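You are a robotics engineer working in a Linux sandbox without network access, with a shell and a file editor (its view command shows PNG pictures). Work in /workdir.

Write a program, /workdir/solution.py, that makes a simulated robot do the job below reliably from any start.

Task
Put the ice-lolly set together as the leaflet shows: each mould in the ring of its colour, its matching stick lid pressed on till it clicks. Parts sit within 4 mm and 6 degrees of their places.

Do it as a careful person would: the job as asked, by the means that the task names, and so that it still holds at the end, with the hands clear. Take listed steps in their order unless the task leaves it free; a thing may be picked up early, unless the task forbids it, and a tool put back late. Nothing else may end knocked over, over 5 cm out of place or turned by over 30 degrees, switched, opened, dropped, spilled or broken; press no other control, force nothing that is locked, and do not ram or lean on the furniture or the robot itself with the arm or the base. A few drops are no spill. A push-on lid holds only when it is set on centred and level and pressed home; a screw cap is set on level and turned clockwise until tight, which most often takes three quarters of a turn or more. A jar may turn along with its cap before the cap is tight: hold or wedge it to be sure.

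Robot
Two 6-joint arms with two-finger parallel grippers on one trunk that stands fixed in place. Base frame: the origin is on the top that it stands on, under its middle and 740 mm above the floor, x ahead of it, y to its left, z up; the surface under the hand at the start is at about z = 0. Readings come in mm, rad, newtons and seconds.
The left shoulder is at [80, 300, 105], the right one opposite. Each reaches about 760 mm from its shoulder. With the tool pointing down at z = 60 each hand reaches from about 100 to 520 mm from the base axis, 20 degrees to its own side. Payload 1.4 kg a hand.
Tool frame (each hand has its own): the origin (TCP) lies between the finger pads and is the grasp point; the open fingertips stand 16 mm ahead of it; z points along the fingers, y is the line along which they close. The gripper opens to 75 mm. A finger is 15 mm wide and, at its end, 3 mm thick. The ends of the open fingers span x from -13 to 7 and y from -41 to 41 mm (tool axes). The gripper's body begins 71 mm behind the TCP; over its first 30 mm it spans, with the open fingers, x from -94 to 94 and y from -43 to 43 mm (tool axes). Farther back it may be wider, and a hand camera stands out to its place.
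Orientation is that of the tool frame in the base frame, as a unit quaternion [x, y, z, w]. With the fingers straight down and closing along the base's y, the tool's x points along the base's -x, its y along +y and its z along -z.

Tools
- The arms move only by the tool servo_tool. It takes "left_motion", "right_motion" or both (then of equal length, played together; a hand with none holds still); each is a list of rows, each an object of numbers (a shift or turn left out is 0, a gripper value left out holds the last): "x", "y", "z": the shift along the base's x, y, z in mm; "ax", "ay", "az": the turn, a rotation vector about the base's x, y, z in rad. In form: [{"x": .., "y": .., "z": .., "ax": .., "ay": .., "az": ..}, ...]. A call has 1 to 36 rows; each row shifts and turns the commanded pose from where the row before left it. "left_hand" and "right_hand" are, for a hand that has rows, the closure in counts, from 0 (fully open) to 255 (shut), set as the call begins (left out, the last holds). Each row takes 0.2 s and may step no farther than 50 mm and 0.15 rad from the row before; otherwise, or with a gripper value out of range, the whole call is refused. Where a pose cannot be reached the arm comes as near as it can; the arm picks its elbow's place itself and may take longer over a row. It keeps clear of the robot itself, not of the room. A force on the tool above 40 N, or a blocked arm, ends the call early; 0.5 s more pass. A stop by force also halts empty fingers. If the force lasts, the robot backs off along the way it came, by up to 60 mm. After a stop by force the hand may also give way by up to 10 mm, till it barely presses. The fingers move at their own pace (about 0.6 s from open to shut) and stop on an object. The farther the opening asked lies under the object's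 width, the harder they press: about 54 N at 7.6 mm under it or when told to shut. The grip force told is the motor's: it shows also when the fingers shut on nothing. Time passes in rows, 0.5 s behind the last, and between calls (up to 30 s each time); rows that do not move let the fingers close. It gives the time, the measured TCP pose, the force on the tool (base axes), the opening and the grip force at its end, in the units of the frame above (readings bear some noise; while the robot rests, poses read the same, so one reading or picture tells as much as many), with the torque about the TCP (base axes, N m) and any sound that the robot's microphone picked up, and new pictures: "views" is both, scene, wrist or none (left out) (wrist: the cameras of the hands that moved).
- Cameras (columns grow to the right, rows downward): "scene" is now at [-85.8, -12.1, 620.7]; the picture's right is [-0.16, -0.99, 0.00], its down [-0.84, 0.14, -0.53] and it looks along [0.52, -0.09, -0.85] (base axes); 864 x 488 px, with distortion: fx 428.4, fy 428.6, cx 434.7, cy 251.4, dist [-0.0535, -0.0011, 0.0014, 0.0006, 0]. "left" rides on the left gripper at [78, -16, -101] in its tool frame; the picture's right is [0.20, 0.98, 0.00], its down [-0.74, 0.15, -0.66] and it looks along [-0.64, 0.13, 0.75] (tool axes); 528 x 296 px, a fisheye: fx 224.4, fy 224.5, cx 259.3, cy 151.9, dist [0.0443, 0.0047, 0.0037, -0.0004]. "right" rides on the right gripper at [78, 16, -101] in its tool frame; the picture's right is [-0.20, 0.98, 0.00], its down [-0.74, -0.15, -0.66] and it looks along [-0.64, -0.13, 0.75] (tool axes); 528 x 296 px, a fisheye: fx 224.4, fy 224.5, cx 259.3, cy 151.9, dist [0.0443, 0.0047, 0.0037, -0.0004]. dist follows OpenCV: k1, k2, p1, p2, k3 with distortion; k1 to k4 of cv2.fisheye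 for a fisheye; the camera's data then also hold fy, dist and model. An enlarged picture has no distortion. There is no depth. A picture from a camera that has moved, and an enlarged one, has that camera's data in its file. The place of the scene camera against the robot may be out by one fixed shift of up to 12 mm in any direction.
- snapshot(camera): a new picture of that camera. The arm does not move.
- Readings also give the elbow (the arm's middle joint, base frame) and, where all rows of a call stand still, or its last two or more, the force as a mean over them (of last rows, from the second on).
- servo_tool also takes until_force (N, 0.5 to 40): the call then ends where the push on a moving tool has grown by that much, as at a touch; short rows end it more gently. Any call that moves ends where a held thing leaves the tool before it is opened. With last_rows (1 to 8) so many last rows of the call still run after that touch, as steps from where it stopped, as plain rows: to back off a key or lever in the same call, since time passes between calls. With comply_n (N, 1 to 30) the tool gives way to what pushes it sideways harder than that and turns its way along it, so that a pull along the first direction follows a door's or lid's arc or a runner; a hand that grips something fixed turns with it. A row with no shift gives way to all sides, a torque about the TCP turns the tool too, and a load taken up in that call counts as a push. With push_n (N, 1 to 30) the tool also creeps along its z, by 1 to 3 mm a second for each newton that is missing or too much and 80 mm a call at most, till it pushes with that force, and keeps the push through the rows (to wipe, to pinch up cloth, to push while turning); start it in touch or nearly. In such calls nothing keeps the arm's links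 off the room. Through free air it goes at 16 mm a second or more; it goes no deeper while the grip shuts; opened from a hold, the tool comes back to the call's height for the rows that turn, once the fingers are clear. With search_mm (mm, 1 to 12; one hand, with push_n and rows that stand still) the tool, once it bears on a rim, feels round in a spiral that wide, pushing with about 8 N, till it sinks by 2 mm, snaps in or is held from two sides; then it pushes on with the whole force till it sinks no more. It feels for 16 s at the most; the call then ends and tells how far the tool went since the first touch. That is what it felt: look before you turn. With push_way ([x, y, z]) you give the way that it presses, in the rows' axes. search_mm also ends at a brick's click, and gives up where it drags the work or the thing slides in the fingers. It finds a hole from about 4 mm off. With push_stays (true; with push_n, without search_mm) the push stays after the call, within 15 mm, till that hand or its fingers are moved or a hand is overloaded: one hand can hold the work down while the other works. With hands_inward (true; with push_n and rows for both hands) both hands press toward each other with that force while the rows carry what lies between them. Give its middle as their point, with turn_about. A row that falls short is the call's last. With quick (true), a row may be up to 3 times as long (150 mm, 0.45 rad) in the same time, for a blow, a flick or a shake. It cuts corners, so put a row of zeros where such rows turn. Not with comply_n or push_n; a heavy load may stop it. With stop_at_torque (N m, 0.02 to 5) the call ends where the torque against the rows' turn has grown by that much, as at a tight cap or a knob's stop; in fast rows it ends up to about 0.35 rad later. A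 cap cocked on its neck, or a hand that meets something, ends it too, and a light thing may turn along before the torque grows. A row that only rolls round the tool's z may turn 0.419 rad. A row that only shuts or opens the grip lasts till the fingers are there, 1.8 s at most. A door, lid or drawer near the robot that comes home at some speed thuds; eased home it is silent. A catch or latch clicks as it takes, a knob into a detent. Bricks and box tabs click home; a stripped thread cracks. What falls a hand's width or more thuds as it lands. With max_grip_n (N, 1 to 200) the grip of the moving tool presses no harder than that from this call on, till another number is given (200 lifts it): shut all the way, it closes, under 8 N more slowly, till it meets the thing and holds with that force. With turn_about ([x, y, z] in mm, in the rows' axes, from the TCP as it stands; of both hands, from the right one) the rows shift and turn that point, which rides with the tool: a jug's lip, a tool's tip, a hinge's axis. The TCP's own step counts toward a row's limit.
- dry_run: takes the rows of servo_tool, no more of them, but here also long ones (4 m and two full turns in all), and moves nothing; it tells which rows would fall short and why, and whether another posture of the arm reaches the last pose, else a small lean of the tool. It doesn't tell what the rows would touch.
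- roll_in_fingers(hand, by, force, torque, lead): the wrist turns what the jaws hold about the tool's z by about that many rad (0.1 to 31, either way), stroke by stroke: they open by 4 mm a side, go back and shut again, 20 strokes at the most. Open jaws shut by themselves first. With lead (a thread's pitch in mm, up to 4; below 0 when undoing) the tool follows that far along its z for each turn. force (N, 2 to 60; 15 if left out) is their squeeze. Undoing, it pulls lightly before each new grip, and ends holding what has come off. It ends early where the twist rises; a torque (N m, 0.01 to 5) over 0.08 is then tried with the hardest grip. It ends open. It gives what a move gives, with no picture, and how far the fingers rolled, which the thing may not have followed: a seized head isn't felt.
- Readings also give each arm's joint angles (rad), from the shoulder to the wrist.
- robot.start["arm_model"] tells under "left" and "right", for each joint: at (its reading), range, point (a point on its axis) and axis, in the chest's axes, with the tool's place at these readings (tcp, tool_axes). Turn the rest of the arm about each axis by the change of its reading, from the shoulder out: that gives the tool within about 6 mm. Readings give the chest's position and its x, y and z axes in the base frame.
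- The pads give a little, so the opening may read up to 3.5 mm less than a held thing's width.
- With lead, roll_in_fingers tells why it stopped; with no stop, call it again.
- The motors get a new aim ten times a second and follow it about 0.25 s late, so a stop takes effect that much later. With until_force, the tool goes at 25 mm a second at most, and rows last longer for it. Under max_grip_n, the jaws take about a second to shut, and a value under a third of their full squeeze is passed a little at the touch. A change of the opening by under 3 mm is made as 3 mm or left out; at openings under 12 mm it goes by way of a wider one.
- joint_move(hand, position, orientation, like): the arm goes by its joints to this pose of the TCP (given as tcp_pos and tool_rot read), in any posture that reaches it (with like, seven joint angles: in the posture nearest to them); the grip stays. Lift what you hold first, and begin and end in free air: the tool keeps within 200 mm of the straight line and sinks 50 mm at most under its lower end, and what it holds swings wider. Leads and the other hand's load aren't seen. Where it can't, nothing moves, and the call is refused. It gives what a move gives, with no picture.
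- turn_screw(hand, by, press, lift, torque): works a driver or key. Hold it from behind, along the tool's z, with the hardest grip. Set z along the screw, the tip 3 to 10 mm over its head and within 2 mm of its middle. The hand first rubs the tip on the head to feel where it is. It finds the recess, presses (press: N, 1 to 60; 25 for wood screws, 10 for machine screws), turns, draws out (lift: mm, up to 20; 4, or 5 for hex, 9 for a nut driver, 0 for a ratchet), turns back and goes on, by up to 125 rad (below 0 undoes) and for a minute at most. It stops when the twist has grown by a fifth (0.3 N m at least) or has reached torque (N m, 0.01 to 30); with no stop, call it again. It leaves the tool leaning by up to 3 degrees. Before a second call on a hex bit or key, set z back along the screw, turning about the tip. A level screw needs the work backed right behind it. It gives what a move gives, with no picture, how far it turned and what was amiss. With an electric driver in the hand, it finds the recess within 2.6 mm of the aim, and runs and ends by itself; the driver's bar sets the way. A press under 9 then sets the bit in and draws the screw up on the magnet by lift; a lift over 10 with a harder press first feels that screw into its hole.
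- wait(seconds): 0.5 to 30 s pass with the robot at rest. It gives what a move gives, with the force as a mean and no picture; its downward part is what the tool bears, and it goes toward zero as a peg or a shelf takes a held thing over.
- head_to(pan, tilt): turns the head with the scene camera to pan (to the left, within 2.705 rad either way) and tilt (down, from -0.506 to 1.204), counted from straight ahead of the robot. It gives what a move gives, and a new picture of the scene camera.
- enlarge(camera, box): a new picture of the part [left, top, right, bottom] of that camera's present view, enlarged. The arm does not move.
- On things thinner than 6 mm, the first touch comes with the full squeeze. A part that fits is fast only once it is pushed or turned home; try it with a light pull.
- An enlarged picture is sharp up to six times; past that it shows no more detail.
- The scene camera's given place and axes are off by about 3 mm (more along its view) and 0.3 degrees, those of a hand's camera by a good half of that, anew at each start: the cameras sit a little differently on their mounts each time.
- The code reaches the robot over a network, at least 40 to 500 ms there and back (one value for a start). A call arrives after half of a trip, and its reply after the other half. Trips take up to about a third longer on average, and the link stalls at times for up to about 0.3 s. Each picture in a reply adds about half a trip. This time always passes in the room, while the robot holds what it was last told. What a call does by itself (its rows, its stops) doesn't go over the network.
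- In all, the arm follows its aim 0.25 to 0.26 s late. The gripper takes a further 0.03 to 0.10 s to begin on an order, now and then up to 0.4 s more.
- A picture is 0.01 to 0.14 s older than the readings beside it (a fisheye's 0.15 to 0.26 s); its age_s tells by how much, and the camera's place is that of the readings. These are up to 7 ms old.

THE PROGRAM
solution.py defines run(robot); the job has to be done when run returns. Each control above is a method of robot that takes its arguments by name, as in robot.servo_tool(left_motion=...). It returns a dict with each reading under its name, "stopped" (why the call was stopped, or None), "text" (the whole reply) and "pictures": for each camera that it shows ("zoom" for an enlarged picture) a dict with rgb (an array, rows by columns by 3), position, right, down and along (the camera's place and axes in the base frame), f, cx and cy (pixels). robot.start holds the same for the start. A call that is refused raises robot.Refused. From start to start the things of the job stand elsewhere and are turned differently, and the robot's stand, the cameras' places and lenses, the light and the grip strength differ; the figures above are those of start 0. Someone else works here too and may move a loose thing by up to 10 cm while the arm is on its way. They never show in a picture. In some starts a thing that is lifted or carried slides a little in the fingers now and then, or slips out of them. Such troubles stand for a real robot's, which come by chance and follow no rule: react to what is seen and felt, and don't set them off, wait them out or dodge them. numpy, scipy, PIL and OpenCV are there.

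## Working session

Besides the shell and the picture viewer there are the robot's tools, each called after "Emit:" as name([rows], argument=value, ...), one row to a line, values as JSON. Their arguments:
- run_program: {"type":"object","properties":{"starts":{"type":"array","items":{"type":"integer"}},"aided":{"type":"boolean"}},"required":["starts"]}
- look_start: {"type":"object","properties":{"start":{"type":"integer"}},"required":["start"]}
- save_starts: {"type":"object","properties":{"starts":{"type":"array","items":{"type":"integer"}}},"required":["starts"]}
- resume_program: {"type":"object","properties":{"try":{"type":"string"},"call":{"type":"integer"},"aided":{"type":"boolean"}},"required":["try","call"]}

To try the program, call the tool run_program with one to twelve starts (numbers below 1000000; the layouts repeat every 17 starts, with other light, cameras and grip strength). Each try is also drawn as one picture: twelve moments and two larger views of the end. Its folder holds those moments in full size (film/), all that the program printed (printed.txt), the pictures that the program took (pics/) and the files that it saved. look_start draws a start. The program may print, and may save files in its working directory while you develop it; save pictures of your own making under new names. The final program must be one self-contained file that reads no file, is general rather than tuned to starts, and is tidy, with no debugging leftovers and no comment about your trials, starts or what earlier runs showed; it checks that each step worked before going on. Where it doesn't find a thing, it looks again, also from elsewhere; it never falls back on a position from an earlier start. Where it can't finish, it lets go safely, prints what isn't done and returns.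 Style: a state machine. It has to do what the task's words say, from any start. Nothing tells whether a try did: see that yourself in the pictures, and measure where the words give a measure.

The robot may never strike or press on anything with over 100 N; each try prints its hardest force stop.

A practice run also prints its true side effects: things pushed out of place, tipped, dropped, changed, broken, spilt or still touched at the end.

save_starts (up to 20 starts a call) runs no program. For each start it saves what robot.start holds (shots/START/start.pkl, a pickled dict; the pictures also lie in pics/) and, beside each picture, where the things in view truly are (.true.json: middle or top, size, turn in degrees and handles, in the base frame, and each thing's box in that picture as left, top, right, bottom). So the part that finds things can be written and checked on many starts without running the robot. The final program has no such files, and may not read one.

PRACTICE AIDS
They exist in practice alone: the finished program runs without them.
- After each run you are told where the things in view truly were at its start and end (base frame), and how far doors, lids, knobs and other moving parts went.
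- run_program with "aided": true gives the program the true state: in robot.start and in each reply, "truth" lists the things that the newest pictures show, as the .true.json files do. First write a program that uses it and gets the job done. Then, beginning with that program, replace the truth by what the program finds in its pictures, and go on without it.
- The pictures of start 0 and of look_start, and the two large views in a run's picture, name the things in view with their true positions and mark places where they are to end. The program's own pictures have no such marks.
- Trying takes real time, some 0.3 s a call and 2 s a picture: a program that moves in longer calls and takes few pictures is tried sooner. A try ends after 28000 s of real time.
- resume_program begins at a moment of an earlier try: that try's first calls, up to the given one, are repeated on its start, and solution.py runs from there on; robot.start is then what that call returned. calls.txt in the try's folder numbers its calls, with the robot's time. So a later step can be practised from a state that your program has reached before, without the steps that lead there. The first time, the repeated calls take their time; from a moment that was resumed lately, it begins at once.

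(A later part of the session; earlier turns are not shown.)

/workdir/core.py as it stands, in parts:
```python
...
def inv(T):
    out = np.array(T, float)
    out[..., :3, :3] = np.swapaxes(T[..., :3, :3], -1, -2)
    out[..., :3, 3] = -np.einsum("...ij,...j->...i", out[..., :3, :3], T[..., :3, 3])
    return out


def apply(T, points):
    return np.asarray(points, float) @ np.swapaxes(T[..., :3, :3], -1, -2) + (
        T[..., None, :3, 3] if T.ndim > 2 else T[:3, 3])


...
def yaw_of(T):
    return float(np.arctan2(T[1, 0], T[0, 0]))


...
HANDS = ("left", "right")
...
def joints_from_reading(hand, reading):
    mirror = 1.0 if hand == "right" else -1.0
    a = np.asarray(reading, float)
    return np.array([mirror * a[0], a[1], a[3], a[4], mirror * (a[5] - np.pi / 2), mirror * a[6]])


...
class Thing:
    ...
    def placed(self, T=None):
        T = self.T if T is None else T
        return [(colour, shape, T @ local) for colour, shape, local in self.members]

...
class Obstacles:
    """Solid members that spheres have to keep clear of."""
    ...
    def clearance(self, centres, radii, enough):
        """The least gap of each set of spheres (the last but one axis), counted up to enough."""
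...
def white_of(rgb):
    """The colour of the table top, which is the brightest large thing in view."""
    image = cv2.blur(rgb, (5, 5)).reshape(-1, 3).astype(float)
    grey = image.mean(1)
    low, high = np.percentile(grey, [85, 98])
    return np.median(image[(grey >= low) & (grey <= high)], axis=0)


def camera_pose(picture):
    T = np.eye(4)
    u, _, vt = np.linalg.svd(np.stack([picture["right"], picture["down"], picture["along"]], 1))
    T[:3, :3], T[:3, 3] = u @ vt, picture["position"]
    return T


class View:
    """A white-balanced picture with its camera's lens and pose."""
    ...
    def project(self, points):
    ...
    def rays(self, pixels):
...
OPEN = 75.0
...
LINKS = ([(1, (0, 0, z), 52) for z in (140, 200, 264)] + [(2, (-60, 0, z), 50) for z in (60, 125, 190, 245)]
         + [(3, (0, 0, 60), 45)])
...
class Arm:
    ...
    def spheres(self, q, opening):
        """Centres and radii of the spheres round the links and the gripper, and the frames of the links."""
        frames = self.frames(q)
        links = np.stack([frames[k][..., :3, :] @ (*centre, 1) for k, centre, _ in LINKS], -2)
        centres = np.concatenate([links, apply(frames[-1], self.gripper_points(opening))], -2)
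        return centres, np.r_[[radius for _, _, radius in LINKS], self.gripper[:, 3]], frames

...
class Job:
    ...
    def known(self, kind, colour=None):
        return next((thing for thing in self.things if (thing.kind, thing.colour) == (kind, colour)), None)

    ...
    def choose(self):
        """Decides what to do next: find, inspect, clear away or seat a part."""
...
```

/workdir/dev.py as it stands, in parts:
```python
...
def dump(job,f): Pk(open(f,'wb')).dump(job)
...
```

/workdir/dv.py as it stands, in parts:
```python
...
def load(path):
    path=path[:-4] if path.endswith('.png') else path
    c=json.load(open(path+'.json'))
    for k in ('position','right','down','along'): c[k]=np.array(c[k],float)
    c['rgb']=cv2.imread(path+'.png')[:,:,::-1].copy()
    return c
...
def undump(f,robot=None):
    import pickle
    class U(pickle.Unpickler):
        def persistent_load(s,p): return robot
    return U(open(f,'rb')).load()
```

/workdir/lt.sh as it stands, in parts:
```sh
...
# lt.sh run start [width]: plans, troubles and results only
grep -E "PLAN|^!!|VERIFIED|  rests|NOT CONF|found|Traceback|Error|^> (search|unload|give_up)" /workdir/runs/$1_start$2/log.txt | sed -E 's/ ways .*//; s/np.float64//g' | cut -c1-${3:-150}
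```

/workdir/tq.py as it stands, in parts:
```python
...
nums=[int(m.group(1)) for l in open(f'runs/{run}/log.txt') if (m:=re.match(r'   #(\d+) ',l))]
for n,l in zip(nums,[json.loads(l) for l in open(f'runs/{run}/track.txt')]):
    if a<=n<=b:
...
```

View /workdir/runs/023_start14/film.png

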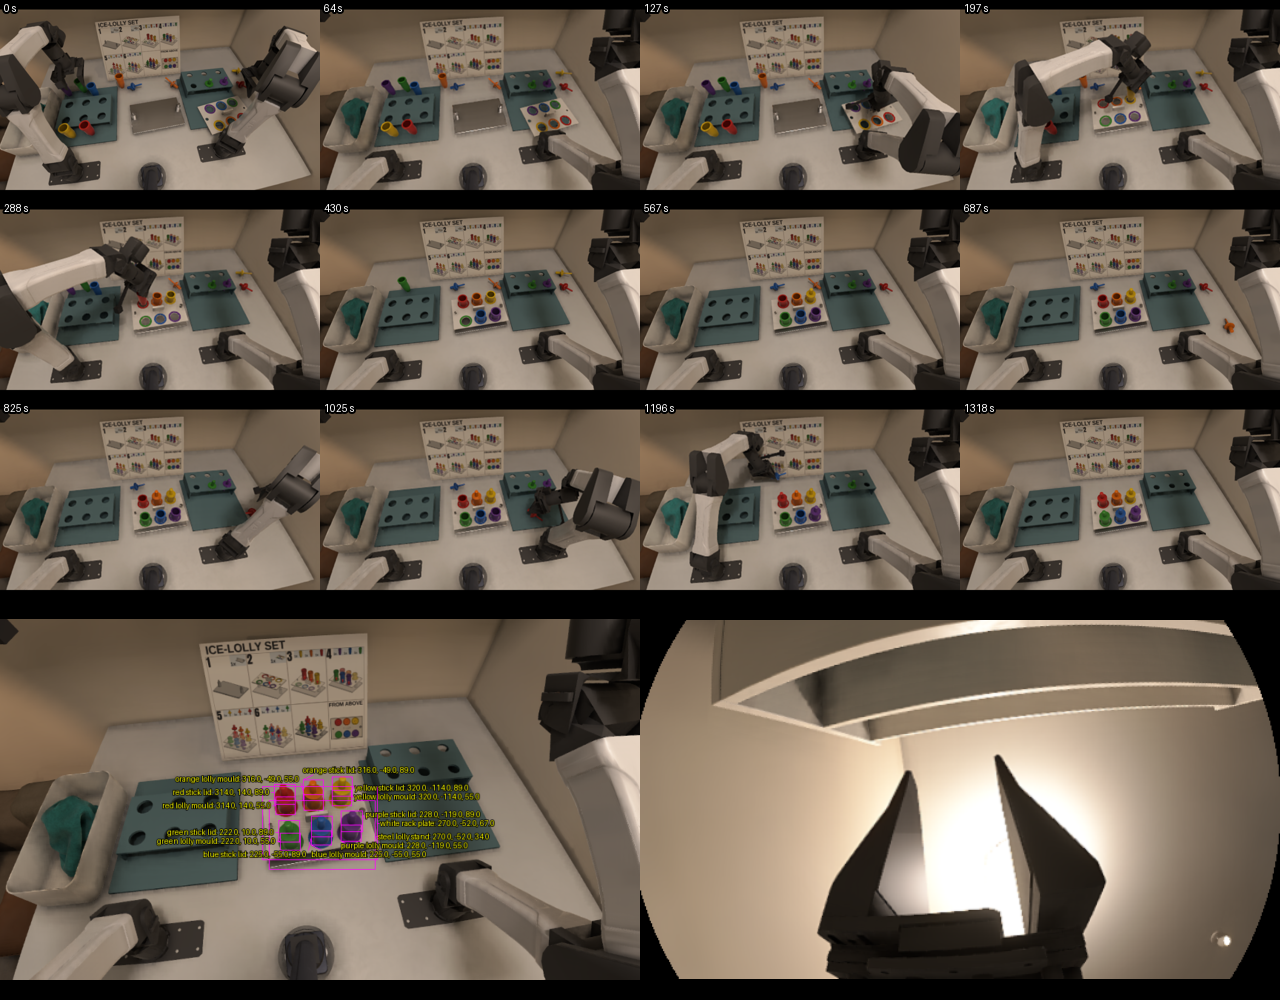

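```bash
cd /workdir && grep -n -B9 -A1 "^!!" runs/023_start14/log.txt | cut -c1-260 | sed -E 's/np.float64//g' | head -120
```

```text
190-   #149 t315.5 l settle 2  off [2.1 0.1 0.5] 0.4d F [-1.3, 0.7, -0.9] gap 74.1
191-   #150 t316.5 l settle 2  off [-0.7 -0.1 -1.7] 0.4d F [0.9, -0.1, 0.8] gap 74.1
192-   #151 t317.4 l settle 2  off [-1.4 -0.2 -1. ] 0.5d F [-0.6, -0.4, -1.6] gap 74.1
193-   #152 t320.8 l set_fingers 7 {'max_grip_n': 30, 'left_hand': 255} off [-0.8 -1.  -1.2] 0.5d F [-0.3, 0.0, -0.6] gap 40.2
194-   #153 t323.2 l glide 9  off [-0.4  0.5  1. ] 0.5d F [-1.8, 0.2, -1.1] gap 40.5
195-   #drift [-0.6  0.1  0.2]
196-  fit44 measure_hold[2] purple mould at [457.1 395.9 107.4] t9.0 moved [ -1.7   5.1 -20.1] 8.9d n=66 share=0.32 | vs truth [ 0.8  2.4 14.4] t2
197-> carry purple mould call 154
198-   #155 t324.3 l sweep 36  off [ 230.4  480.5 -112.1] 147.5d F [0.4, -0.6, -1.2] gap 10.2 ** stopped in row 1 (left hand): the held thing left the tool; the commanded pose is now the measured one ['stopped in row 1 (left hand): the held thing left the tool
199:!! carry Trouble('the left arm was stopped: stopped in row 1 (left hand): the held thing left the tool; the commanded pose is now the measured one')
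200-PRINT carry: the left arm was stopped: stopped in row 1 (left hand): the held thing left the tool; the commanded pose is now the measured one
--
417-   #305 t626.0 r glide 15 {'until_force': 15} off [-0.7  1.6 -3.5] 0.5d F [-0.5, 0.7, 0.6] gap 48.3
418-   #306 t627.0 r settle 2  off [-0.1  0.5 -1.7] 0.4d F [-0.6, 0.5, -0.9] gap 48.3
419-   #307 t628.0 r settle 2  off [ 1.1 -0.5  0.6] 0.2d F [0.1, -0.4, -0.8] gap 48.3
420-   #308 t629.6 r set_fingers 4 {'max_grip_n': 200, 'right_hand': 255} off [0.3 0.3 0.9] 0.3d F [0.8, -0.6, 0.7] gap 14.7
421-   #309 t631.7 r glide 8  off [ 0.7 -0.3  1. ] 0.3d F [0.6, 1.6, -0.3] gap 14.7
422-   #drift [-0.3  0.8  0.3]
423-  fit85 measure_hold[0] orange lid at [ 231.3 -354.9   57.9] t71.8 moved [-0.8  0.2 -2.4] 2.0d n=117 share=0.73 | vs truth [ 0.1 -0.2 -0.6] t71
424-> carry orange lid call 310
425-   #311 t637.0 r sweep 36  off [  39.2 -154.5 -144.5] 73.4d F [-0.6, 0.1, -0.5] gap 0.0 ** stopped in row 22 (right hand): the held thing left the tool; the commanded pose is now the measured one ['stopped in row 22 (right hand): the held thing left the to
426:!! carry Trouble('the right arm was stopped: stopped in row 22 (right hand): the held thing left the tool; the commanded pose is now the measured one')
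427-PRINT carry: the right arm was stopped: stopped in row 22 (right hand): the held thing left the tool; the commanded pose is now the measured one
--
505-  fit98 learn right doubt 7 miss 0.6 marks +3 q [-0.5  0.7  1.1  1.4  0.  -0.7] err [-0.2  0.1  0.2  0.8 -0.  -1.7] [ 5.2  1.9 -2.3]
506-  fit99 reach red lid at [ 376.  -539.4   22.7] t113.2 moved [-0.6 -1.5  1.6] 0.6d n=188 share=0.91 | vs truth [-0.2 -1.   1.8] t112
507-> grasp red lid call 368
508-   #369 t758.9 r glide 15 {'until_force': 15} off [-0.3 -1.   0.5] 0.2d F [1.8, -0.1, -0.1] gap 29.7
509-   #370 t760.5 r set_fingers 4 {'max_grip_n': 200, 'right_hand': 255} off [-0.9 -1.6 -0.3] 0.3d F [-0.6, 0.8, -0.6] gap 14.4
510-   #371 t762.7 r glide 8  off [ 0.9 -0.8  0.1] 0.2d F [-1.5, 0.4, -0.3] gap 14.4
511-  fit100 measure_hold[0] red lid at [ 377.9 -539.3   53.1] t113.0 moved [1.1 0.9 0.3] 0.4d n=187 share=0.92 | vs truth [0.7 0.1 2.3] t112
512-> carry red lid call 372
513-   #373 t765.0 r sweep 12  off [38.4 -5.1 -2.6] 22.3d F [-1.3, 1.9, 0.5] gap 14.4 ** stopped in row 8 (right hand): the arm was blocked; the commanded pose is now the measured one ['the right forearm leant on something, up to 21 N', 'stops so far: 1', 'sto
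514:!! carry Trouble('the right arm was stopped: stopped in row 8 (right hand): the arm was blocked; the commanded pose is now the measured one')
515-PRINT carry: the right arm was stopped: stopped in row 8 (right hand): the arm was blocked; the commanded pose is now the measured one
--
537-  fit103 learn right doubt 7 miss 0.8 marks +3 q [-0.6  0.5  1.4  1.4  0.2 -0.7] err [-0.1  0.1  0.2  0.8 -0.  -1.7] [ 5.4  1.7 -2.6]
538-  fit104 reach red lid at [ 254.  -535.1   20.3] t75.3 moved [-2.   0.9  2.4] 3.2d n=107 share=0.70 | vs truth [-0.5 -0.2  1.3] t71
539-> grasp red lid call 387
540-   #388 t797.2 r glide 16 {'until_force': 15} off [-0.3  1.2 -0.1] 0.5d F [0.8, -1.3, -1.1] gap 35.4 ** None ['stops so far: 1']
541-   #389 t798.8 r set_fingers 4 {'max_grip_n': 200, 'right_hand': 255} off [-0.9  0.5  0. ] 0.5d F [0.2, -0.4, -0.5] gap 14.4 ** None ['stops so far: 1']
542-   #390 t801.0 r glide 8  off [ 0.3 -0.3 -0.6] 0.5d F [-1.1, 1.0, -0.7] gap 14.4 ** None ['stops so far: 1']
543-  fit105 measure_hold[0] red lid at [ 255.6 -534.3   50.5] t75.1 moved [1.3 1.  1. ] 0.7d n=103 share=0.66 | vs truth [ 1.1 -0.2  1.4] t71
544-> carry red lid call 391
545-   #392 t803.4 r sweep 32  off [ -15.2 -523.9  -15.4] 65.4d F [1.4, -0.1, 0.2] gap 0.0 ** stopped in row 8 (right hand): the held thing left the tool; the commanded pose is now the measured one ['stops so far: 1', 'stopped in row 8 (right hand): the held t
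546:!! carry Trouble('the right arm was stopped: stopped in row 8 (right hand): the held thing left the tool; the commanded pose is now the measured one')
547-PRINT carry: the right arm was stopped: stopped in row 8 (right hand): the held thing left the tool; the commanded pose is now the measured one
--
554-> reach red lid call 402
555-   #403 t817.8 r set_fingers 4 {'max_grip_n': 200, 'right_hand': 153} off [ 2.6 -1.3 -1.4] 0.5d F [0.9, 0.6, -0.5] gap 30.0 ** None ['stops so far: 1']
556-   #404 t825.2 r sweep 34  off [ 6.2 -0.6  5.9] 2.3d F [1.3, 4.7, 1.6] gap 30.0 ** None ['the right forearm leant on something, up to 23 N', 'stops so far: 1']
557-   #405 t826.1 r settle 2  off [2.9 1.  2.6] 0.9d F [1.5, 4.8, 0.9] gap 30.0 ** None ['the right forearm leant on something, up to 29 N', 'stops so far: 1']
558-  fit106 learn right doubt 7 miss inf marks +1 q [-1.   0.2  1.8  1.1  0.   0.4] err [-0.1  0.1  0.2  0.8 -0.  -1.7] [ 5.5  1.5 -2.7]
559-   #drift [-0.1  1.   0.4]
560-  fit107 reach red lid at [ 216.  -500.8   19.7] t112.9 moved [-3.4 -1.1 -1.4] 1.3d n=180 share=0.91 | vs truth [-3.2 -0.5 -1.2] t112
561-> grasp red lid call 407
562-   #408 t827.8 r glide 15 {'until_force': 15} off [ 7.5  3.8 62.3] 2.3d F [0.1, 2.4, 0.6] gap 30.0 ** stopped in row 3 (right hand): the arm was blocked (forearm on something outside); the commanded pose is now the measured one ['the right forearm leant on
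563:!! grasp Trouble('the right arm was stopped: stopped in row 3 (right hand): the arm was blocked (forearm on something outside); the commanded pose is now the measured one')
564-PRINT grasp: the right arm was stopped: stopped in row 3 (right hand): the arm was blocked (forearm on something outside); the commanded pose is now the measured one
--
575-   #422 t852.0 r sweep 33  off [-1.7 -2.8 -3.2] 0.4d F [0.7, -0.6, 0.9] gap 69.0 ** None ['hardest press of base, trunk or arm so far: 37 N', 'stops so far: 2']
576-  fit109 learn right doubt 7 miss inf marks +1 q [-1.  -0.   2.   1.   0.   0.5] err [-0.1  0.1  0.2  0.8 -0.  -1.7] [ 5.5  1.5 -2.7]
577-   #drift [0.2 0.6 0.2]
578-  fit110 reach red lid at [ 219.1 -500.9   22.6] t111.8 moved [-0.2 -1.2  1.5] 1.0d n=179 share=0.93 | vs truth [-0.2 -0.6  1.6] t112
579-> grasp red lid call 424
580-   #425 t856.1 r glide 15 {'until_force': 15} off [-2.7 -2.1 -3.7] 1.0d F [1.0, 0.0, 1.0] gap 69.0 ** None ['hardest press of base, trunk or arm so far: 37 N', 'stops so far: 2']
581-   #426 t857.1 r settle 2  off [ 0.3 -1.  -1.1] 0.3d F [0.7, -0.1, -0.9] gap 69.0 ** None ['hardest press of base, trunk or arm so far: 37 N', 'stops so far: 2']
582-   #427 t858.0 r settle 2  off [-0.3  0.4  0.1] 0.0d F [0.9, -0.1, 0.1] gap 69.0 ** None ['hardest press of base, trunk or arm so far: 37 N', 'stops so far: 2']
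583-   #428 t859.8 r set_fingers 4 {'max_grip_n': 200, 'right_hand': 255} off [-0.5  0.7  0.6] 0.2d F [-0.8, 0.1, 0.3] gap 36.9 ** None ['hardest press of base, trunk or arm so far: 37 N', 'stops so far: 2']
584:!! grasp Trouble('the fingers closed to 36.9 mm on the red lid')
585-PRINT grasp: the fingers closed to 36.9 mm on the red lid
--
605-   #drift [-0.2  0.7  0.3]
606-  fit114 measure_hold[0] red lid at [ 219.3 -502.    51.9] t111.3 moved [ 0.8 -0.8 -0.9] 0.8d n=74 share=0.40 | vs truth [ 1.9 -1.6 -0.2] t112
607-> carry red lid call 449
608-   #450 t900.9 r sweep 17  off [ 0.2 -2.6 -1.9] 1.2d F [-0.8, 0.4, -0.9] gap 6.6 ** None ['hardest press of base, trunk or arm so far: 37 N', 'stops so far: 2']
609-   #drift [-0.   1.6  0.2]
610-  fit115 measure_hold[0] red lid at [ 270.3 -398.2   56.1] t113.4 moved [-1.   1.1 -0.4] 0.3d n=60 share=0.39 | vs truth [-1.8  1.2 -2.7] t115
611-> lay_down red lid call 451
612-   #452 t902.2 r settle 2  off [-0.8  0.1 -0.7] 0.4d F [-1.4, 0.2, -1.2] gap 6.6 ** None ['hardest press of base, trunk or arm so far: 37 N', 'stops so far: 2']
613-   #453 t904.6 r glide 9  off [-1.8  2.7  0.5] 0.7d F [0.7, -1.4, 1.3] gap 0.0 ** stopped in row 9 (right hand): the held thing left the tool; the commanded pose is now the measured one ['hardest press of base, trunk or arm so far: 37 N', 'stops so far: 2'
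614:!! lay_down Trouble('the right arm was stopped: stopped in row 9 (right hand): the held thing left the tool; the commanded pose is now the measured one')
615-PRINT lay_down: the right arm was stopped: stopped in row 9 (right hand): the held thing left the tool; the commanded pose is now the measured one
--
635-   #474 t938.8 r set_fingers 4 {'max_grip_n': 200, 'right_hand': 255} off [-0.1  0.8  0.2] 0.5d F [0.4, 0.3, 0.9] gap 14.4 ** None ['hardest press of base, trunk or arm so far: 37 N', 'stops so far: 2']
636-   #475 t941.0 r glide 8  off [-0.6  1.2  0. ] 0.3d F [-0.5, -0.4, 0.2] gap 14.4 ** None ['hardest press of base, trunk or arm so far: 37 N', 'stops so far: 2']
637-   #drift [0.4 1.1 0.3]
638-  fit118 measure_hold[0] red lid at [ 268.8 -396.1   59.6] t111.9 moved [ 1.2  0.6 -0.2] 0.3d n=115 share=0.74 | vs truth [2.  0.2 0.6] t112
639-> carry red lid call 476
640-   #477 t948.1 r sweep 31  off [-0.7 -0.3 -0. ] 0.7d F [0.0, -0.4, 0.9] gap 14.4 ** None ['hardest press of base, trunk or arm so far: 37 N', 'stops so far: 2']
641-  fit119 measure_hold[0] red lid at [ 246.1 -392.2   58.7] t71.2 moved [ 1.2 -0.   0.3] 0.3d n=109 share=0.62 | vs truth [ 0.8 -0.3  0.1] t71
642-> lay_down red lid call 478
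643-   #479 t950.6 r glide 9  off [6.4 1.5 5.8] 2.1d F [-0.3, 0.6, 0.1] gap 0.0 ** stopped in row 8 (right hand): the held thing left the tool; the commanded pose is now the measured one ['hardest press of base, trunk or arm so far: 37 N', 'stops so far: 2', '
644:!! lay_down Trouble('the right arm was stopped: stopped in row 8 (right hand): the held thing left the tool; the commanded pose is now the measured one')
645-PRINT lay_down: the right arm was stopped: stopped in row 8 (right hand): the held thing left the tool; the commanded pose is now the measured one
--
659-> grasp red lid call 495
660-   #496 t977.5 r glide 15 {'until_force': 15} off [-2.8 -0.4 -0.6] 1.1d F [1.0, 0.2, 0.1] gap 36.0 ** None ['hardest press of base, trunk or arm so far: 37 N', 'stops so far: 2']
661-   #497 t978.5 r settle 2  off [-2.6  0.  -0.6] 0.9d F [0.0, -0.8, -0.7] gap 36.0 ** None ['hardest press of base, trunk or arm so far: 37 N', 'stops so far: 2']
662-   #498 t979.5 r settle 2  off [-0.2  0.4  0. ] 0.2d F [0.5, -1.1, -0.3] gap 36.0 ** None ['hardest press of base, trunk or arm so far: 37 N', 'stops so far: 2']
663-   #499 t981.1 r set_fingers 4 {'max_grip_n': 200, 'right_hand': 255} off [ 0.3  0.3 -0.1] 0.1d F [-0.3, -0.1, -0.2] gap 14.7 ** None ['hardest press of base, trunk or arm so far: 37 N', 'stops so far: 2']
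664-   #500 t983.2 r glide 8  off [ 1.1 -0.8  0.9] 0.3d F [-0.8, 0.1, 0.4] gap 14.7 ** None ['hardest press of base, trunk or arm so far: 37 N', 'stops so far: 2']
665-  fit122 measure_hold[0] red lid at [ 254.  -382.6   60.6] t91.3 moved [ 1.7  0.4 -0.3] 0.8d n=168 share=0.75 | vs truth [1.1 0.  0.8] t90
666-> carry red lid call 501
667-   #502 t985.4 r sweep 11  off [  3.9 -11.1  -2.2] 14.6d F [0.3, -0.3, 0.1] gap 0.0 ** stopped in row 6 (right hand): the held thing left the tool; the commanded pose is now the measured one ['hardest press of base, trunk or arm so far: 37 N', 'stops so fa
668:!! carry Trouble('the right arm was stopped: stopped in row 6 (right hand): the held thing left the tool; the commanded pose is now the measured one')
669-PRINT carry: the right arm was stopped: stopped in row 6 (right hand): the held thing left the tool; the commanded pose is now the measured one
--
788-   #589 t1153.1 l settle 2  off [-1.5  0.4 -1.5] 0.7d F [2.5, 0.3, 0.1] gap 30.0 ** None ['hardest press of base, trunk or arm so far: 37 N', 'stops so far: 2']
789-   #590 t1154.1 l settle 2  off [-0.6 -1.2 -0.3] 0.7d F [0.3, 0.3, -0.6] gap 30.0 ** None ['hardest press of base, trunk or arm so far: 37 N', 'stops so far: 2']
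790-   #591 t1155.0 l settle 2  off [-0.5 -0.9  0. ] 0.0d F [0.3, -0.6, -0.4] gap 30.0 ** None ['hardest press of base, trunk or arm so far: 37 N', 'stops so far: 2']
791-   #592 t1156.6 l set_fingers 4 {'max_grip_n': 200, 'left_hand': 255} off [ 0.8 -0.1  0.5] 0.2d F [0.1, -0.2, -0.6] gap 14.4 ** None ['hardest press of base, trunk or arm so far: 37 N', 'stops so far: 2']
792-   #593 t1158.8 l glide 8  off [ 1.8 -2.4  3. ] 0.6d F [-0.1, 0.5, 0.4] gap 14.4 ** None ['hardest press of base, trunk or arm so far: 37 N', 'stops so far: 2']
793-   #drift [-0.4  0.8 -0.9]
794-  fit144 measure_hold[0] blue lid at [453.2  45.2  56.4] t112.8 moved [-0.4  1.4 -1. ] 0.2d n=153 share=0.69 | vs truth [ 0.9 -0.1  2.5] t112
795-> carry blue lid call 594
796-   #595 t1160.9 l sweep 36  off [227.8 112.4 -21.4] 143.6d F [1.1, -1.3, 0.8] gap 0.0 ** stopped in row 5 (left hand): the held thing left the tool; the commanded pose is now the measured one ['hardest press of base, trunk or arm so far: 37 N', 'stops so f
797:!! carry Trouble('the left arm was stopped: stopped in row 5 (left hand): the held thing left the tool; the commanded pose is now the measured one')
798-PRINT carry: the left arm was stopped: stopped in row 5 (left hand): the held thing left the tool; the commanded pose is now the measured one
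```

```bash
cd /workdir && grep -c "left the tool" runs/*/log.txt | grep -v ":0"; grep -l "leant" runs/*/log.txt; cat dv.py | sed -n 1,200p | grep -n "^def"; ls runs/023_start14/*.pkl | head -80 | xargs -n1 basename | tr '\n' ' '; cat > t_gap.py <<'E'
import sys
from core import *
from dv import undump
np.set_printoptions(precision=1,suppress=True,linewidth=200)
for f in sys.argv[1:]:
    J=undump('runs/'+f,None); a=J.arm
    print(f,'q',a.q.round(2).tolist(),'target',a.target.round(2).tolist(),'table',J.known('table').T[:3,3],np.degrees(yaw_of(J.known('table').T)))
    c,r,fr=a.spheres(a.q[None],a.opening); c=c[0]
    for k in range(len(LINKS)):
        g=[(Obstacles(t.placed()).clearance(c[k][None],r[k],60.0).item(),t.name) for t in J.things]
        print(k,c[k],r[k],min(g))
    g=[(Obstacles(t.placed()).clearance(c[len(LINKS):],r[len(LINKS):],60.0).item(),t.name) for t in J.things]; print('gripper',sorted(g)[:2])
E
python3 t_gap.py 023_start14/trouble_373.pkl 023_start14/trouble_408.pkl
```

```text
runs/021_start14/log.txt:3
runs/023_start14/log.txt:21
runs/023_start14/log.txt
2:def load(path):
8:def proj(c,P):
21:def rect(c,o,ex,ey,w,h,s):
25:def grid(im,w,h,s,step=10):
34:def save(f,rgb): cv2.imwrite(f,np.ascontiguousarray(rgb[:,:,::-1]))
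35:def overlay(view, items, scale=1, pts=None):
45:def truth(s):
50:def undump(f,robot=None):
cases.pkl state_121_choose.pkl state_143_choose.pkl state_155_recover.pkl state_165_choose.pkl state_189_choose.pkl state_210_choose.pkl state_232_choose.pkl state_252_choose.pkl state_265_seat_lid.pkl state_270_press.pkl state_278_choose.pkl state_299_choose.pkl state_311_recover.pkl state_321_choose.pkl state_338_choose.pkl state_351_seat_lid.pkl state_356_press.pkl state_364_choose.pkl state_373_recover.pkl state_382_choose.pkl state_38_choose.pkl state_392_recover.pkl state_402_choose.pkl state_408_recover.pkl state_420_choose.pkl state_428_recover.pkl state_440_choose.pkl state_453_recover.pkl state_466_choose.pkl state_479_recover.pkl state_491_choose.pkl state_49_seat_plate.pkl state_502_recover.pkl state_512_choose.pkl state_531_choose.pkl state_541_seat_lid.pkl state_549_press.pkl state_557_choose.pkl state_568_seat_lid.pkl state_573_press.pkl state_581_choose.pkl state_595_recover.pkl state_606_choose.pkl state_627_choose.pkl state_638_seat_lid.pkl state_643_press.pkl state_651_choose.pkl state_663_seat_lid.pkl state_669_press.pkl state_677_choose.pkl state_72_choose.pkl state_97_choose.pkl trouble_155.pkl trouble_311.pkl trouble_373.pkl trouble_392.pkl trouble_408.pkl trouble_428.pkl trouble_453.pkl trouble_479.pkl trouble_502.pkl trouble_595.pkl 023_start14/trouble_373.pkl q [-0.85, 0.3, 1.71, 1.05, -0.37, -1.03] target [-0.85, 0.3, 1.71, 1.05, -0.37, -1.03] table [ 745.  -638.8    0. ] 0.0
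0 [ 100. -346.  239.] 52.0 (60.0, 'basket')
1 [ 111.6 -359.3  296.3] 52.0 (60.0, 'basket')
2 [ 123.9 -373.5  357.5] 52.0 (60.0, 'basket')
3 [ 180.6 -432.1  383.9] 50.0 (60.0, 'basket')
4 [ 219.2 -476.4  356.1] 50.0 (60.0, 'basket')
5 [ 257.8 -520.7  328.3] 50.0 (60.0, 'basket')
6 [ 290.5 -558.1  304.7] 50.0 (30.607240241530235, 'table')
7 [ 293.2 -561.1  244.9] 45.0 (32.67902348584289, 'table')
gripper [(2.8324007801625086, 'red lid'), (36.06023699434934, 'table')]
023_start14/trouble_408.pkl q [-0.99, 0.15, 1.82, 1.14, 0.01, 0.41] target [-0.99, 0.15, 1.82, 1.14, 0.01, 0.41] table [ 745.  -638.8    0. ] 0.0
0 [  82.3 -334.2  243.5] 52.0 (60.0, 'basket')
1 [  87.2 -341.6  302.9] 52.0 (60.0, 'basket')
2 [  92.4 -349.6  366.2] 52.0 (60.0, 'basket')
3 [ 139.9 -414.1  395.4] 50.0 (60.0, 'basket')
4 [ 172.7 -464.2  370.1] 50.0 (60.0, 'basket')
5 [ 205.5 -514.3  344.8] 50.0 (60.0, 'basket')
6 [ 233.2 -556.6  323.4] 50.0 (32.10130579120255, 'table')
7 [ 233.9 -557.5  263.4] 45.0 (36.24335643589552, 'table')
gripper [(20.961289890744638, 'table'), (27.820989303231272, 'red lid')]
```

```bash
cd /workdir && cp solution.py solution_stub.py && cat > solution.py <<'E'
import sys; sys.path.insert(0,'/workdir')
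from core import *
import pickle
def run(robot):
    arms=[Arm(robot,h) for h in HANDS]
    out=[]
    for pan,tilt in ((-1.2,0.5),(-0.6,0.2),(0,0.2),(0.7,0.3),(1.4,0.5),(-1.7,0.3)):
        out.append(robot.head_to(pan=pan,tilt=tilt)['pictures']['scene'])
    pickle.dump(out,open('room.pkl','wb'))
E
```

```text
(no output)
```

Emit:
run_program(starts=[14,3], aided=true)

```text
start 14: the program ran to its end; ended at 11 s after 6 calls; force stops 0; side effects: none; picture: runs/024_start14/film.png
truly, at the start (base frame, mm): steel lolly stand middle [270.0, -52.0, 34.0], turned -87.0 degrees; white rack plate middle [222.0, -385.0, 25.0], turned 99.0 degrees; green lolly mould middle [469.0, 308.0, 51.0], turned -39.0 degrees; purple lolly mould middle [458.0, 386.0, 51.0], turned -33.0 degrees; orange lolly mould middle [476.0, 109.0, 43.0], turned -160.0 degrees; yellow lolly mould middle [217.0, 326.0, 51.0], turned -152.0 degrees; red lolly mould middle [218.0, 243.0, 51.0], turned -179.0 degrees; blue lolly mould middle [427.0, 241.0, 51.0], turned -12.0 degrees; blue stick lid middle [450.0, 40.0, 24.0], turned 53.0 degrees; yellow stick lid middle [476.0, -578.0, 24.0], turned 148.0 degrees; red stick lid middle [369.0, -540.0, 24.0], turned -107.0 degrees; orange stick lid middle [444.0, -160.0, 24.0], turned -161.0 degrees; green stick lid middle [372.0, -335.0, 56.0], turned -90.0 degrees; purple stick lid middle [372.0, -415.0, 56.0], turned -90.0 degrees; left mould board middle [325.0, 275.0, 22.0], turned -90.0 degrees; right mould board middle [325.0, -335.0, 32.0], turned -90.0 degrees
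truly, at the end (base frame, mm): steel lolly stand middle [270.0, -52.0, 34.0], turned -87.0 degrees; white rack plate middle [222.0, -385.0, 25.0], turned 99.0 degrees; green lolly mould middle [469.0, 308.0, 51.0], turned -39.0 degrees; purple lolly mould middle [458.0, 386.0, 51.0], turned -33.0 degrees; orange lolly mould middle [476.0, 109.0, 43.0], turned -160.0 degrees; yellow lolly mould middle [217.0, 326.0, 51.0], turned -152.0 degrees; blue lolly mould middle [427.0, 241.0, 51.0], turned -12.0 degrees; blue stick lid middle [450.0, 40.0, 24.0], turned 53.0 degrees; yellow stick lid middle [476.0, -578.0, 24.0], turned 148.0 degrees; red stick lid middle [369.0, -540.0, 24.0], turned -107.0 degrees; orange stick lid middle [444.0, -160.0, 24.0], turned -161.0 degrees; green stick lid middle [372.0, -335.0, 56.0], turned -90.0 degrees; purple stick lid middle [372.0, -415.0, 56.0], turned -90.0 degrees; left mould board middle [325.0, 275.0, 22.0], turned -90.0 degrees; right mould board middle [325.0, -335.0, 32.0], turned -90.0 degrees; small teal t-shirt middle [319.0, 499.0, 43.0], its own corners (two of the hem, then the upper outer ends) [[313.0, 564.0, 5.0], [322.0, 506.0, 5.0], [213.0, 463.0, 5.0], [394.0, 552.0, 5.0]], the middle of its top edge [297.0, 453.0, 12.0], 16% lying open

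start 3: the program ran to its end; ended at 13 s after 6 calls; force stops 0; side effects: none; picture: runs/024_start3/film.png
truly, at the start (base frame, mm): steel lolly stand middle [351.0, -1.0, 34.0], turned 169.0 degrees; white rack plate middle [204.0, -303.0, 25.0], turned -90.0 degrees; green lolly mould middle [451.0, 339.0, 51.0], turned -43.0 degrees; purple lolly mould middle [456.0, 230.0, 51.0], turned 78.0 degrees; orange lolly mould middle [419.0, 161.0, 51.0], turned -140.0 degrees; yellow lolly mould middle [189.0, 376.0, 51.0], turned 124.0 degrees; red lolly mould middle [175.0, 234.0, 51.0], turned -69.0 degrees; blue lolly mould middle [280.0, 195.0, 51.0], turned -90.0 degrees; blue stick lid middle [445.0, -156.0, 24.0], turned 114.0 degrees; yellow stick lid middle [573.0, -418.0, 24.0], turned -109.0 degrees; red stick lid middle [404.0, -399.0, 56.0], turned -100.0 degrees; orange stick lid middle [357.0, -229.0, 56.0], turned -100.0 degrees; green stick lid middle [343.0, -308.0, 56.0], turned -100.0 degrees; purple stick lid middle [330.0, -386.0, 56.0], turned -100.0 degrees; right mould board middle [297.0, -300.0, 32.0], turned -100.0 degrees; left mould board middle [325.0, 275.0, 22.0], turned -90.0 degrees
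truly, at the end (base frame, mm): steel lolly stand middle [351.0, -1.0, 34.0], turned 169.0 degrees; white rack plate middle [204.0, -303.0, 25.0], turned -90.0 degrees; green lolly mould middle [451.0, 339.0, 51.0], turned -43.0 degrees; purple lolly mould middle [456.0, 230.0, 51.0], turned 78.0 degrees; orange lolly mould middle [419.0, 161.0, 51.0], turned -140.0 degrees; yellow lolly mould middle [189.0, 376.0, 51.0], turned 124.0 degrees; blue lolly mould middle [280.0, 195.0, 51.0], turned -90.0 degrees; blue stick lid middle [445.0, -156.0, 24.0], turned 114.0 degrees; yellow stick lid middle [573.0, -418.0, 24.0], turned -109.0 degrees; red stick lid middle [404.0, -399.0, 56.0], turned -100.0 degrees; orange stick lid middle [357.0, -229.0, 56.0], turned -100.0 degrees; green stick lid middle [343.0, -308.0, 56.0], turned -100.0 degrees; purple stick lid middle [330.0, -386.0, 56.0], turned -100.0 degrees; right mould board middle [297.0, -300.0, 32.0], turned -100.0 degrees; left mould board middle [325.0, 275.0, 22.0], turned -90.0 degrees; small teal t-shirt middle [319.0, 499.0, 43.0], its own corners (two of the hem, then the upper outer ends) [[313.0, 564.0, 5.0], [322.0, 506.0, 5.0], [213.0, 463.0, 5.0], [394.0, 552.0, 5.0]], the middle of its top edge [297.0, 453.0, 12.0], 16% lying open
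```

```bash
cd /workdir && cp solution_stub.py solution.py && ls runs/024_start14/pics | head -20 && python3 mont.py v/room.png 3 1800 $(ls runs/024_start14/pics/*scene.png | tail -6) $(ls runs/024_start3/pics/*scene.png | tail -6); cat mont.py
```

```text
000_left.json
000_left.png
000_right.json
000_right.png
000_scene.json
000_scene.png
001_scene.json
001_scene.png
002_scene.json
002_scene.png
003_scene.json
003_scene.png
004_scene.json
004_scene.png
005_scene.json
005_scene.png
006_scene.json
006_scene.png
import sys, cv2, numpy as np
def mont(files, out, cols=2, w=None, labels=None):
    ims=[cv2.imread(f) if isinstance(f,str) else f for f in files]
    if w: ims=[cv2.resize(i,(w,int(i.shape[0]*w/i.shape[1])),interpolation=cv2.INTER_AREA) for i in ims]
    H=max(i.shape[0] for i in ims); W=max(i.shape[1] for i in ims)
    rows=(len(ims)+cols-1)//cols
    M=np.zeros((rows*H,cols*W,3),np.uint8)
    for k,i in enumerate(ims):
        M[k//cols*H:k//cols*H+i.shape[0],k%cols*W:k%cols*W+i.shape[1]]=i
        lab=labels[k] if labels else (files[k].split('/')[-1][:-4] if isinstance(files[k],str) else str(k))
        cv2.putText(M,lab,(k%cols*W+3,k//cols*H+14),0,0.45,(0,255,255),1)
    cv2.imwrite(out,M)
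if __name__=='__main__':
    mont(sys.argv[4:],sys.argv[1],int(sys.argv[2]),int(sys.argv[3]) or None)
```

```bash
cd /workdir && python3 mont.py v/room.png 3 560 $(ls runs/024_start14/pics/*scene.png | tail -6) $(ls runs/024_start3/pics/*scene.png | tail -6)
```

```text
(no output)
```

View /workdir/v/room.png

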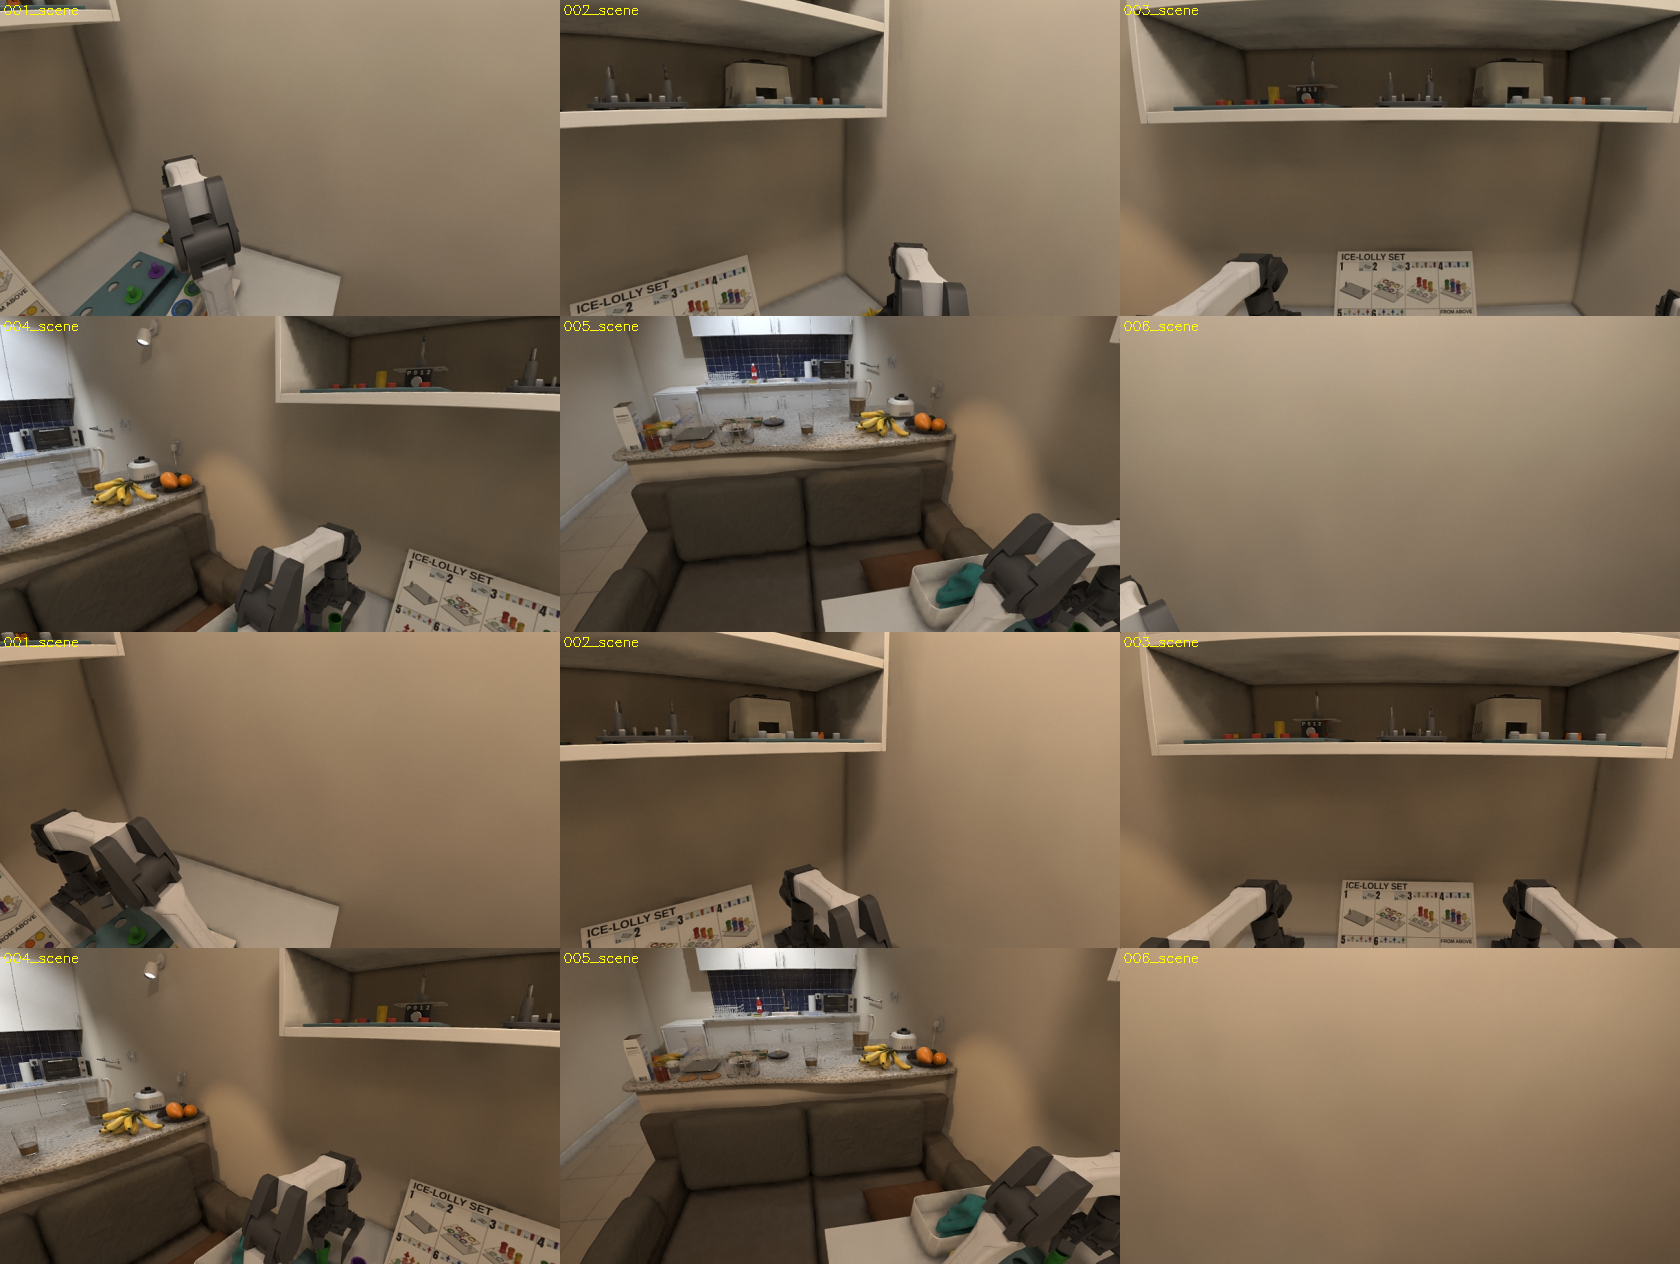

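```bash
cd /workdir && sed -n 35,60p dv.py && cat > t_room.py <<'E'
import pickle
from core import *
from dv import undump
J=undump('runs/023_start14/trouble_408.pkl',None)
pics=pickle.load(open('runs/024_start14/room.pkl','rb'))
st=pickle.load(open('shots/14/start.pkl','rb'))
ims=[]
for k in (0,1,2):
    p=pics[k]; v=View(p,white_of(p['rgb']),J.level@camera_pose(p)); im=np.ascontiguousarray(p['rgb'][:,:,::-1]); im=cv2.resize(im,None,fx=1.3,fy=1.3,interpolation=cv2.INTER_CUBIC)
    def line(a,b,c=(0,255,0)):
        P=np.linspace(a,b,40); ok=apply(inv(v.T),P)[:,2]>50; px=(v.project(P[ok])+0.5)*1.3-0.5
        for x in px: cv2.circle(im,tuple(np.int32(np.round(x))),1,c,-1)
    x,y,_=J.known('table').T[:3,3]
    line((x,y,0),(x-850,y,0)); line((x,y,0),(x,y+1200,0)); line((x,y,0),(x,y,700))
    for a in J.arms:
        q=joints_from_reading(a.hand,st[a.hand+'_joint angles']); c,r,_=a.spheres(q[None],OPEN)
        for cc,rr in list(zip(c[0],r))[:8]:
            z=apply(inv(v.T),cc)[2]
            if z>50: cv2.circle(im,tuple(np.int32((v.project(cc)+0.5)*1.3)),int(1.3*rr*v.focal[0]/z),(0,0,255),1)
    ims.append(im)
    if k==2:
        for px in ((32,190),(860,190)): 
            d=v.rays(np.array(px,float))[0]; print([np.round(v.T[:3,3]+d*(xx-v.T[0,3])/d[0]) for xx in (400,450,500,550)])
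cv2.imwrite('v/room2.png',np.vstack(ims[:2]))
E
python3 t_room.py
```

```text
def overlay(view, items, scale=1, pts=None):
    im=np.clip(view.image*200,0,255).astype(np.uint8)
    im=cv2.resize(im,None,fx=scale,fy=scale,interpolation=cv2.INTER_CUBIC)
    for shape,T in items:
        m=np.zeros(im.shape[:2],np.uint8)
        for rim in shape.corners(T,64):
            uv=(np.clip(view.project(rim),-3e3,3e3)+.5)*scale-.5
            cv2.fillConvexPoly(m,cv2.convexHull(np.round(uv*8).astype(np.int32)),1,shift=3)
        cv2.drawContours(im,cv2.findContours(m,cv2.RETR_EXTERNAL,cv2.CHAIN_APPROX_NONE)[0],-1,(0,255,255),1)
    return np.ascontiguousarray(im[:,:,::-1])
def truth(s):
    T={}
    for cam in ('left','right','scene'):
        for o in json.load(open(f'/workdir/shots/{s}/pics/000_{cam}.true.json'))['things']: T[o['name']]=o
    return T
def undump(f,robot=None):
    import pickle
    class U(pickle.Unpickler):
        def persistent_load(s,p): return robot
    return U(open(f,'rb')).load()
[array([400., 467., 676.]), array([450., 520., 674.]), array([500., 573., 672.]), array([550., 626., 670.])]
[array([ 400., -525.,  679.]), array([ 450., -584.,  677.]), array([ 500., -642.,  676.]), array([ 550., -700.,  674.])]
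```

View /workdir/v/room2.png

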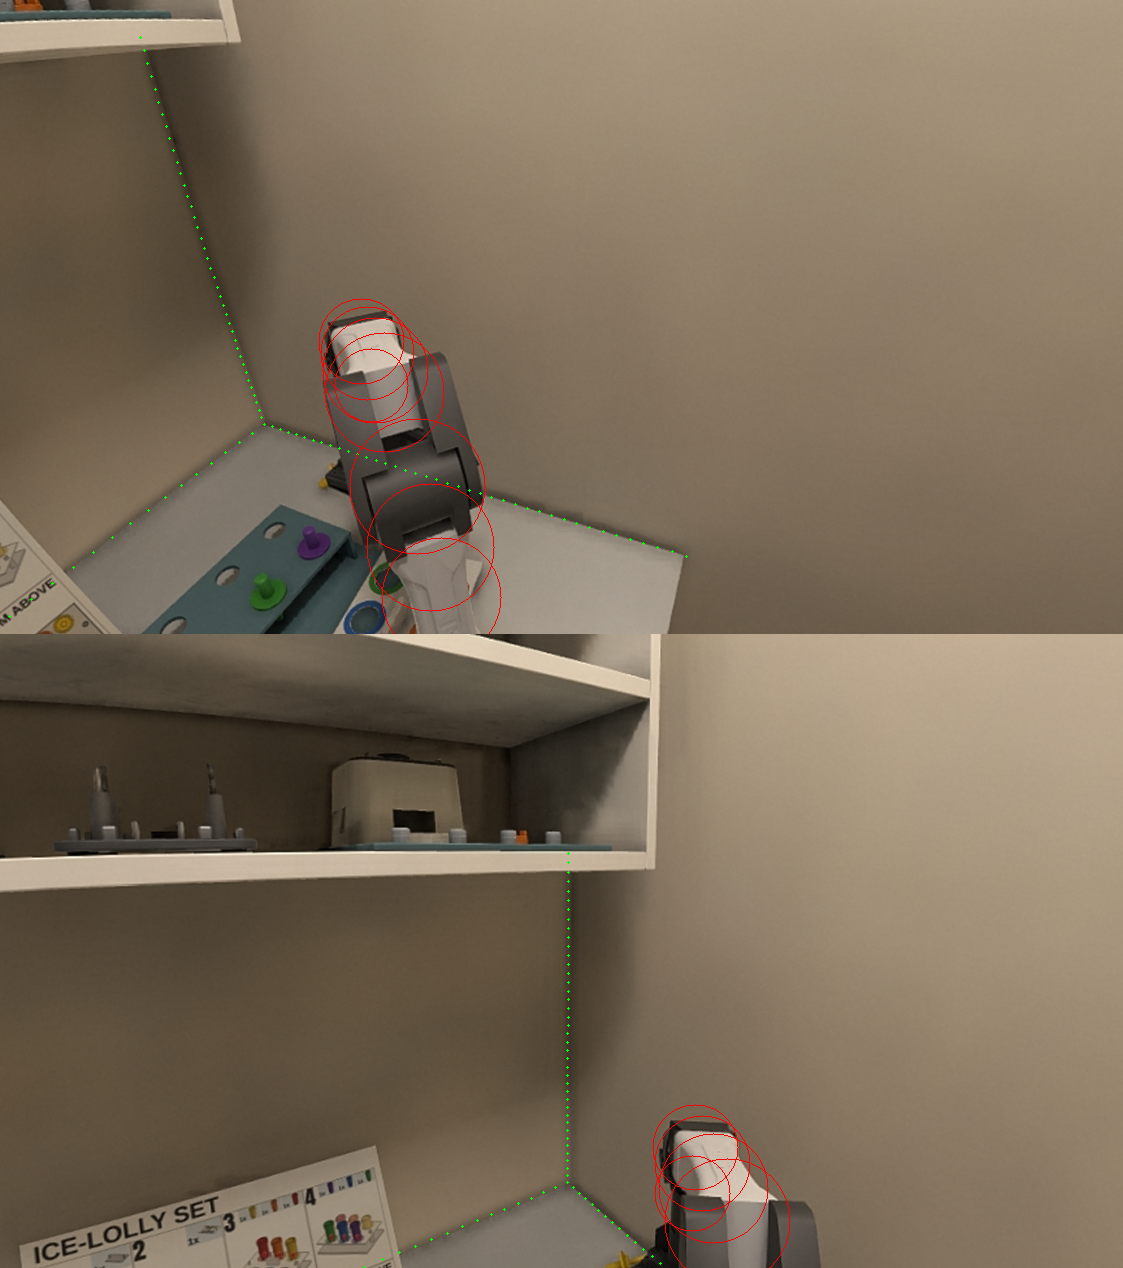

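```bash
cd /workdir && cat > t_wall.py <<'E'
import glob,json
from core import *
from dv import undump
np.set_printoptions(precision=0,suppress=True,linewidth=200)
for d in sorted(glob.glob('runs/02[0-9]_start*'))+sorted(glob.glob('runs/01[5-9]_start*')):
    fs=sorted(glob.glob(d+'/state_*choose.pkl'))
    if not fs or not glob.glob(d+'/track.txt'): continue
    try: J=undump(fs[-1],None)
    except Exception as e: continue
    x,y,_=J.known('table').T[:3,3]; best={}
    for l in open(d+'/track.txt'):
        r=json.loads(l); a=J.arms[HANDS.index(r[0])]; q=np.array(r[5]); c,rr,_=a.spheres(q[None],50.); c=c[0]
        for name,sl in (('link',slice(0,8)),('grip',slice(8,None))):
            for w,g in (('R',c[sl,1]-rr[sl]-y),('B',x-c[sl,0]-rr[sl])):
                k=g.argmin()
                if g[k]<best.get(name+w,(1e9,))[0]: best[name+w]=(g[k],c[sl][k])
    print(d,' '.join(f'{k} {v[0]:.0f} {v[1]}' for k,v in best.items() if v[0]<90))
E
python3 t_wall.py
```

```text
runs/021_start14 
runs/021_start3 linkR 63 [ 182. -528.  335.]
runs/021_start6 gripR 70 [ 148. -508.  226.]
runs/021_start8 
runs/022_start14 linkR 46 [ 345. -542.  329.] gripR 13 [ 486. -624.   47.]
runs/022_start3 linkR 63 [ 182. -528.  334.] gripB 75 [ 653. -365.  112.]
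runs/023_start14 linkR 28 [ 232. -560.  321.] gripR 4 [ 182. -620.  132.]
runs/023_start3 gripB 77 [ 651. -360.  110.]
runs/018_start3 linkR 62 [ 182. -529.  332.]
```

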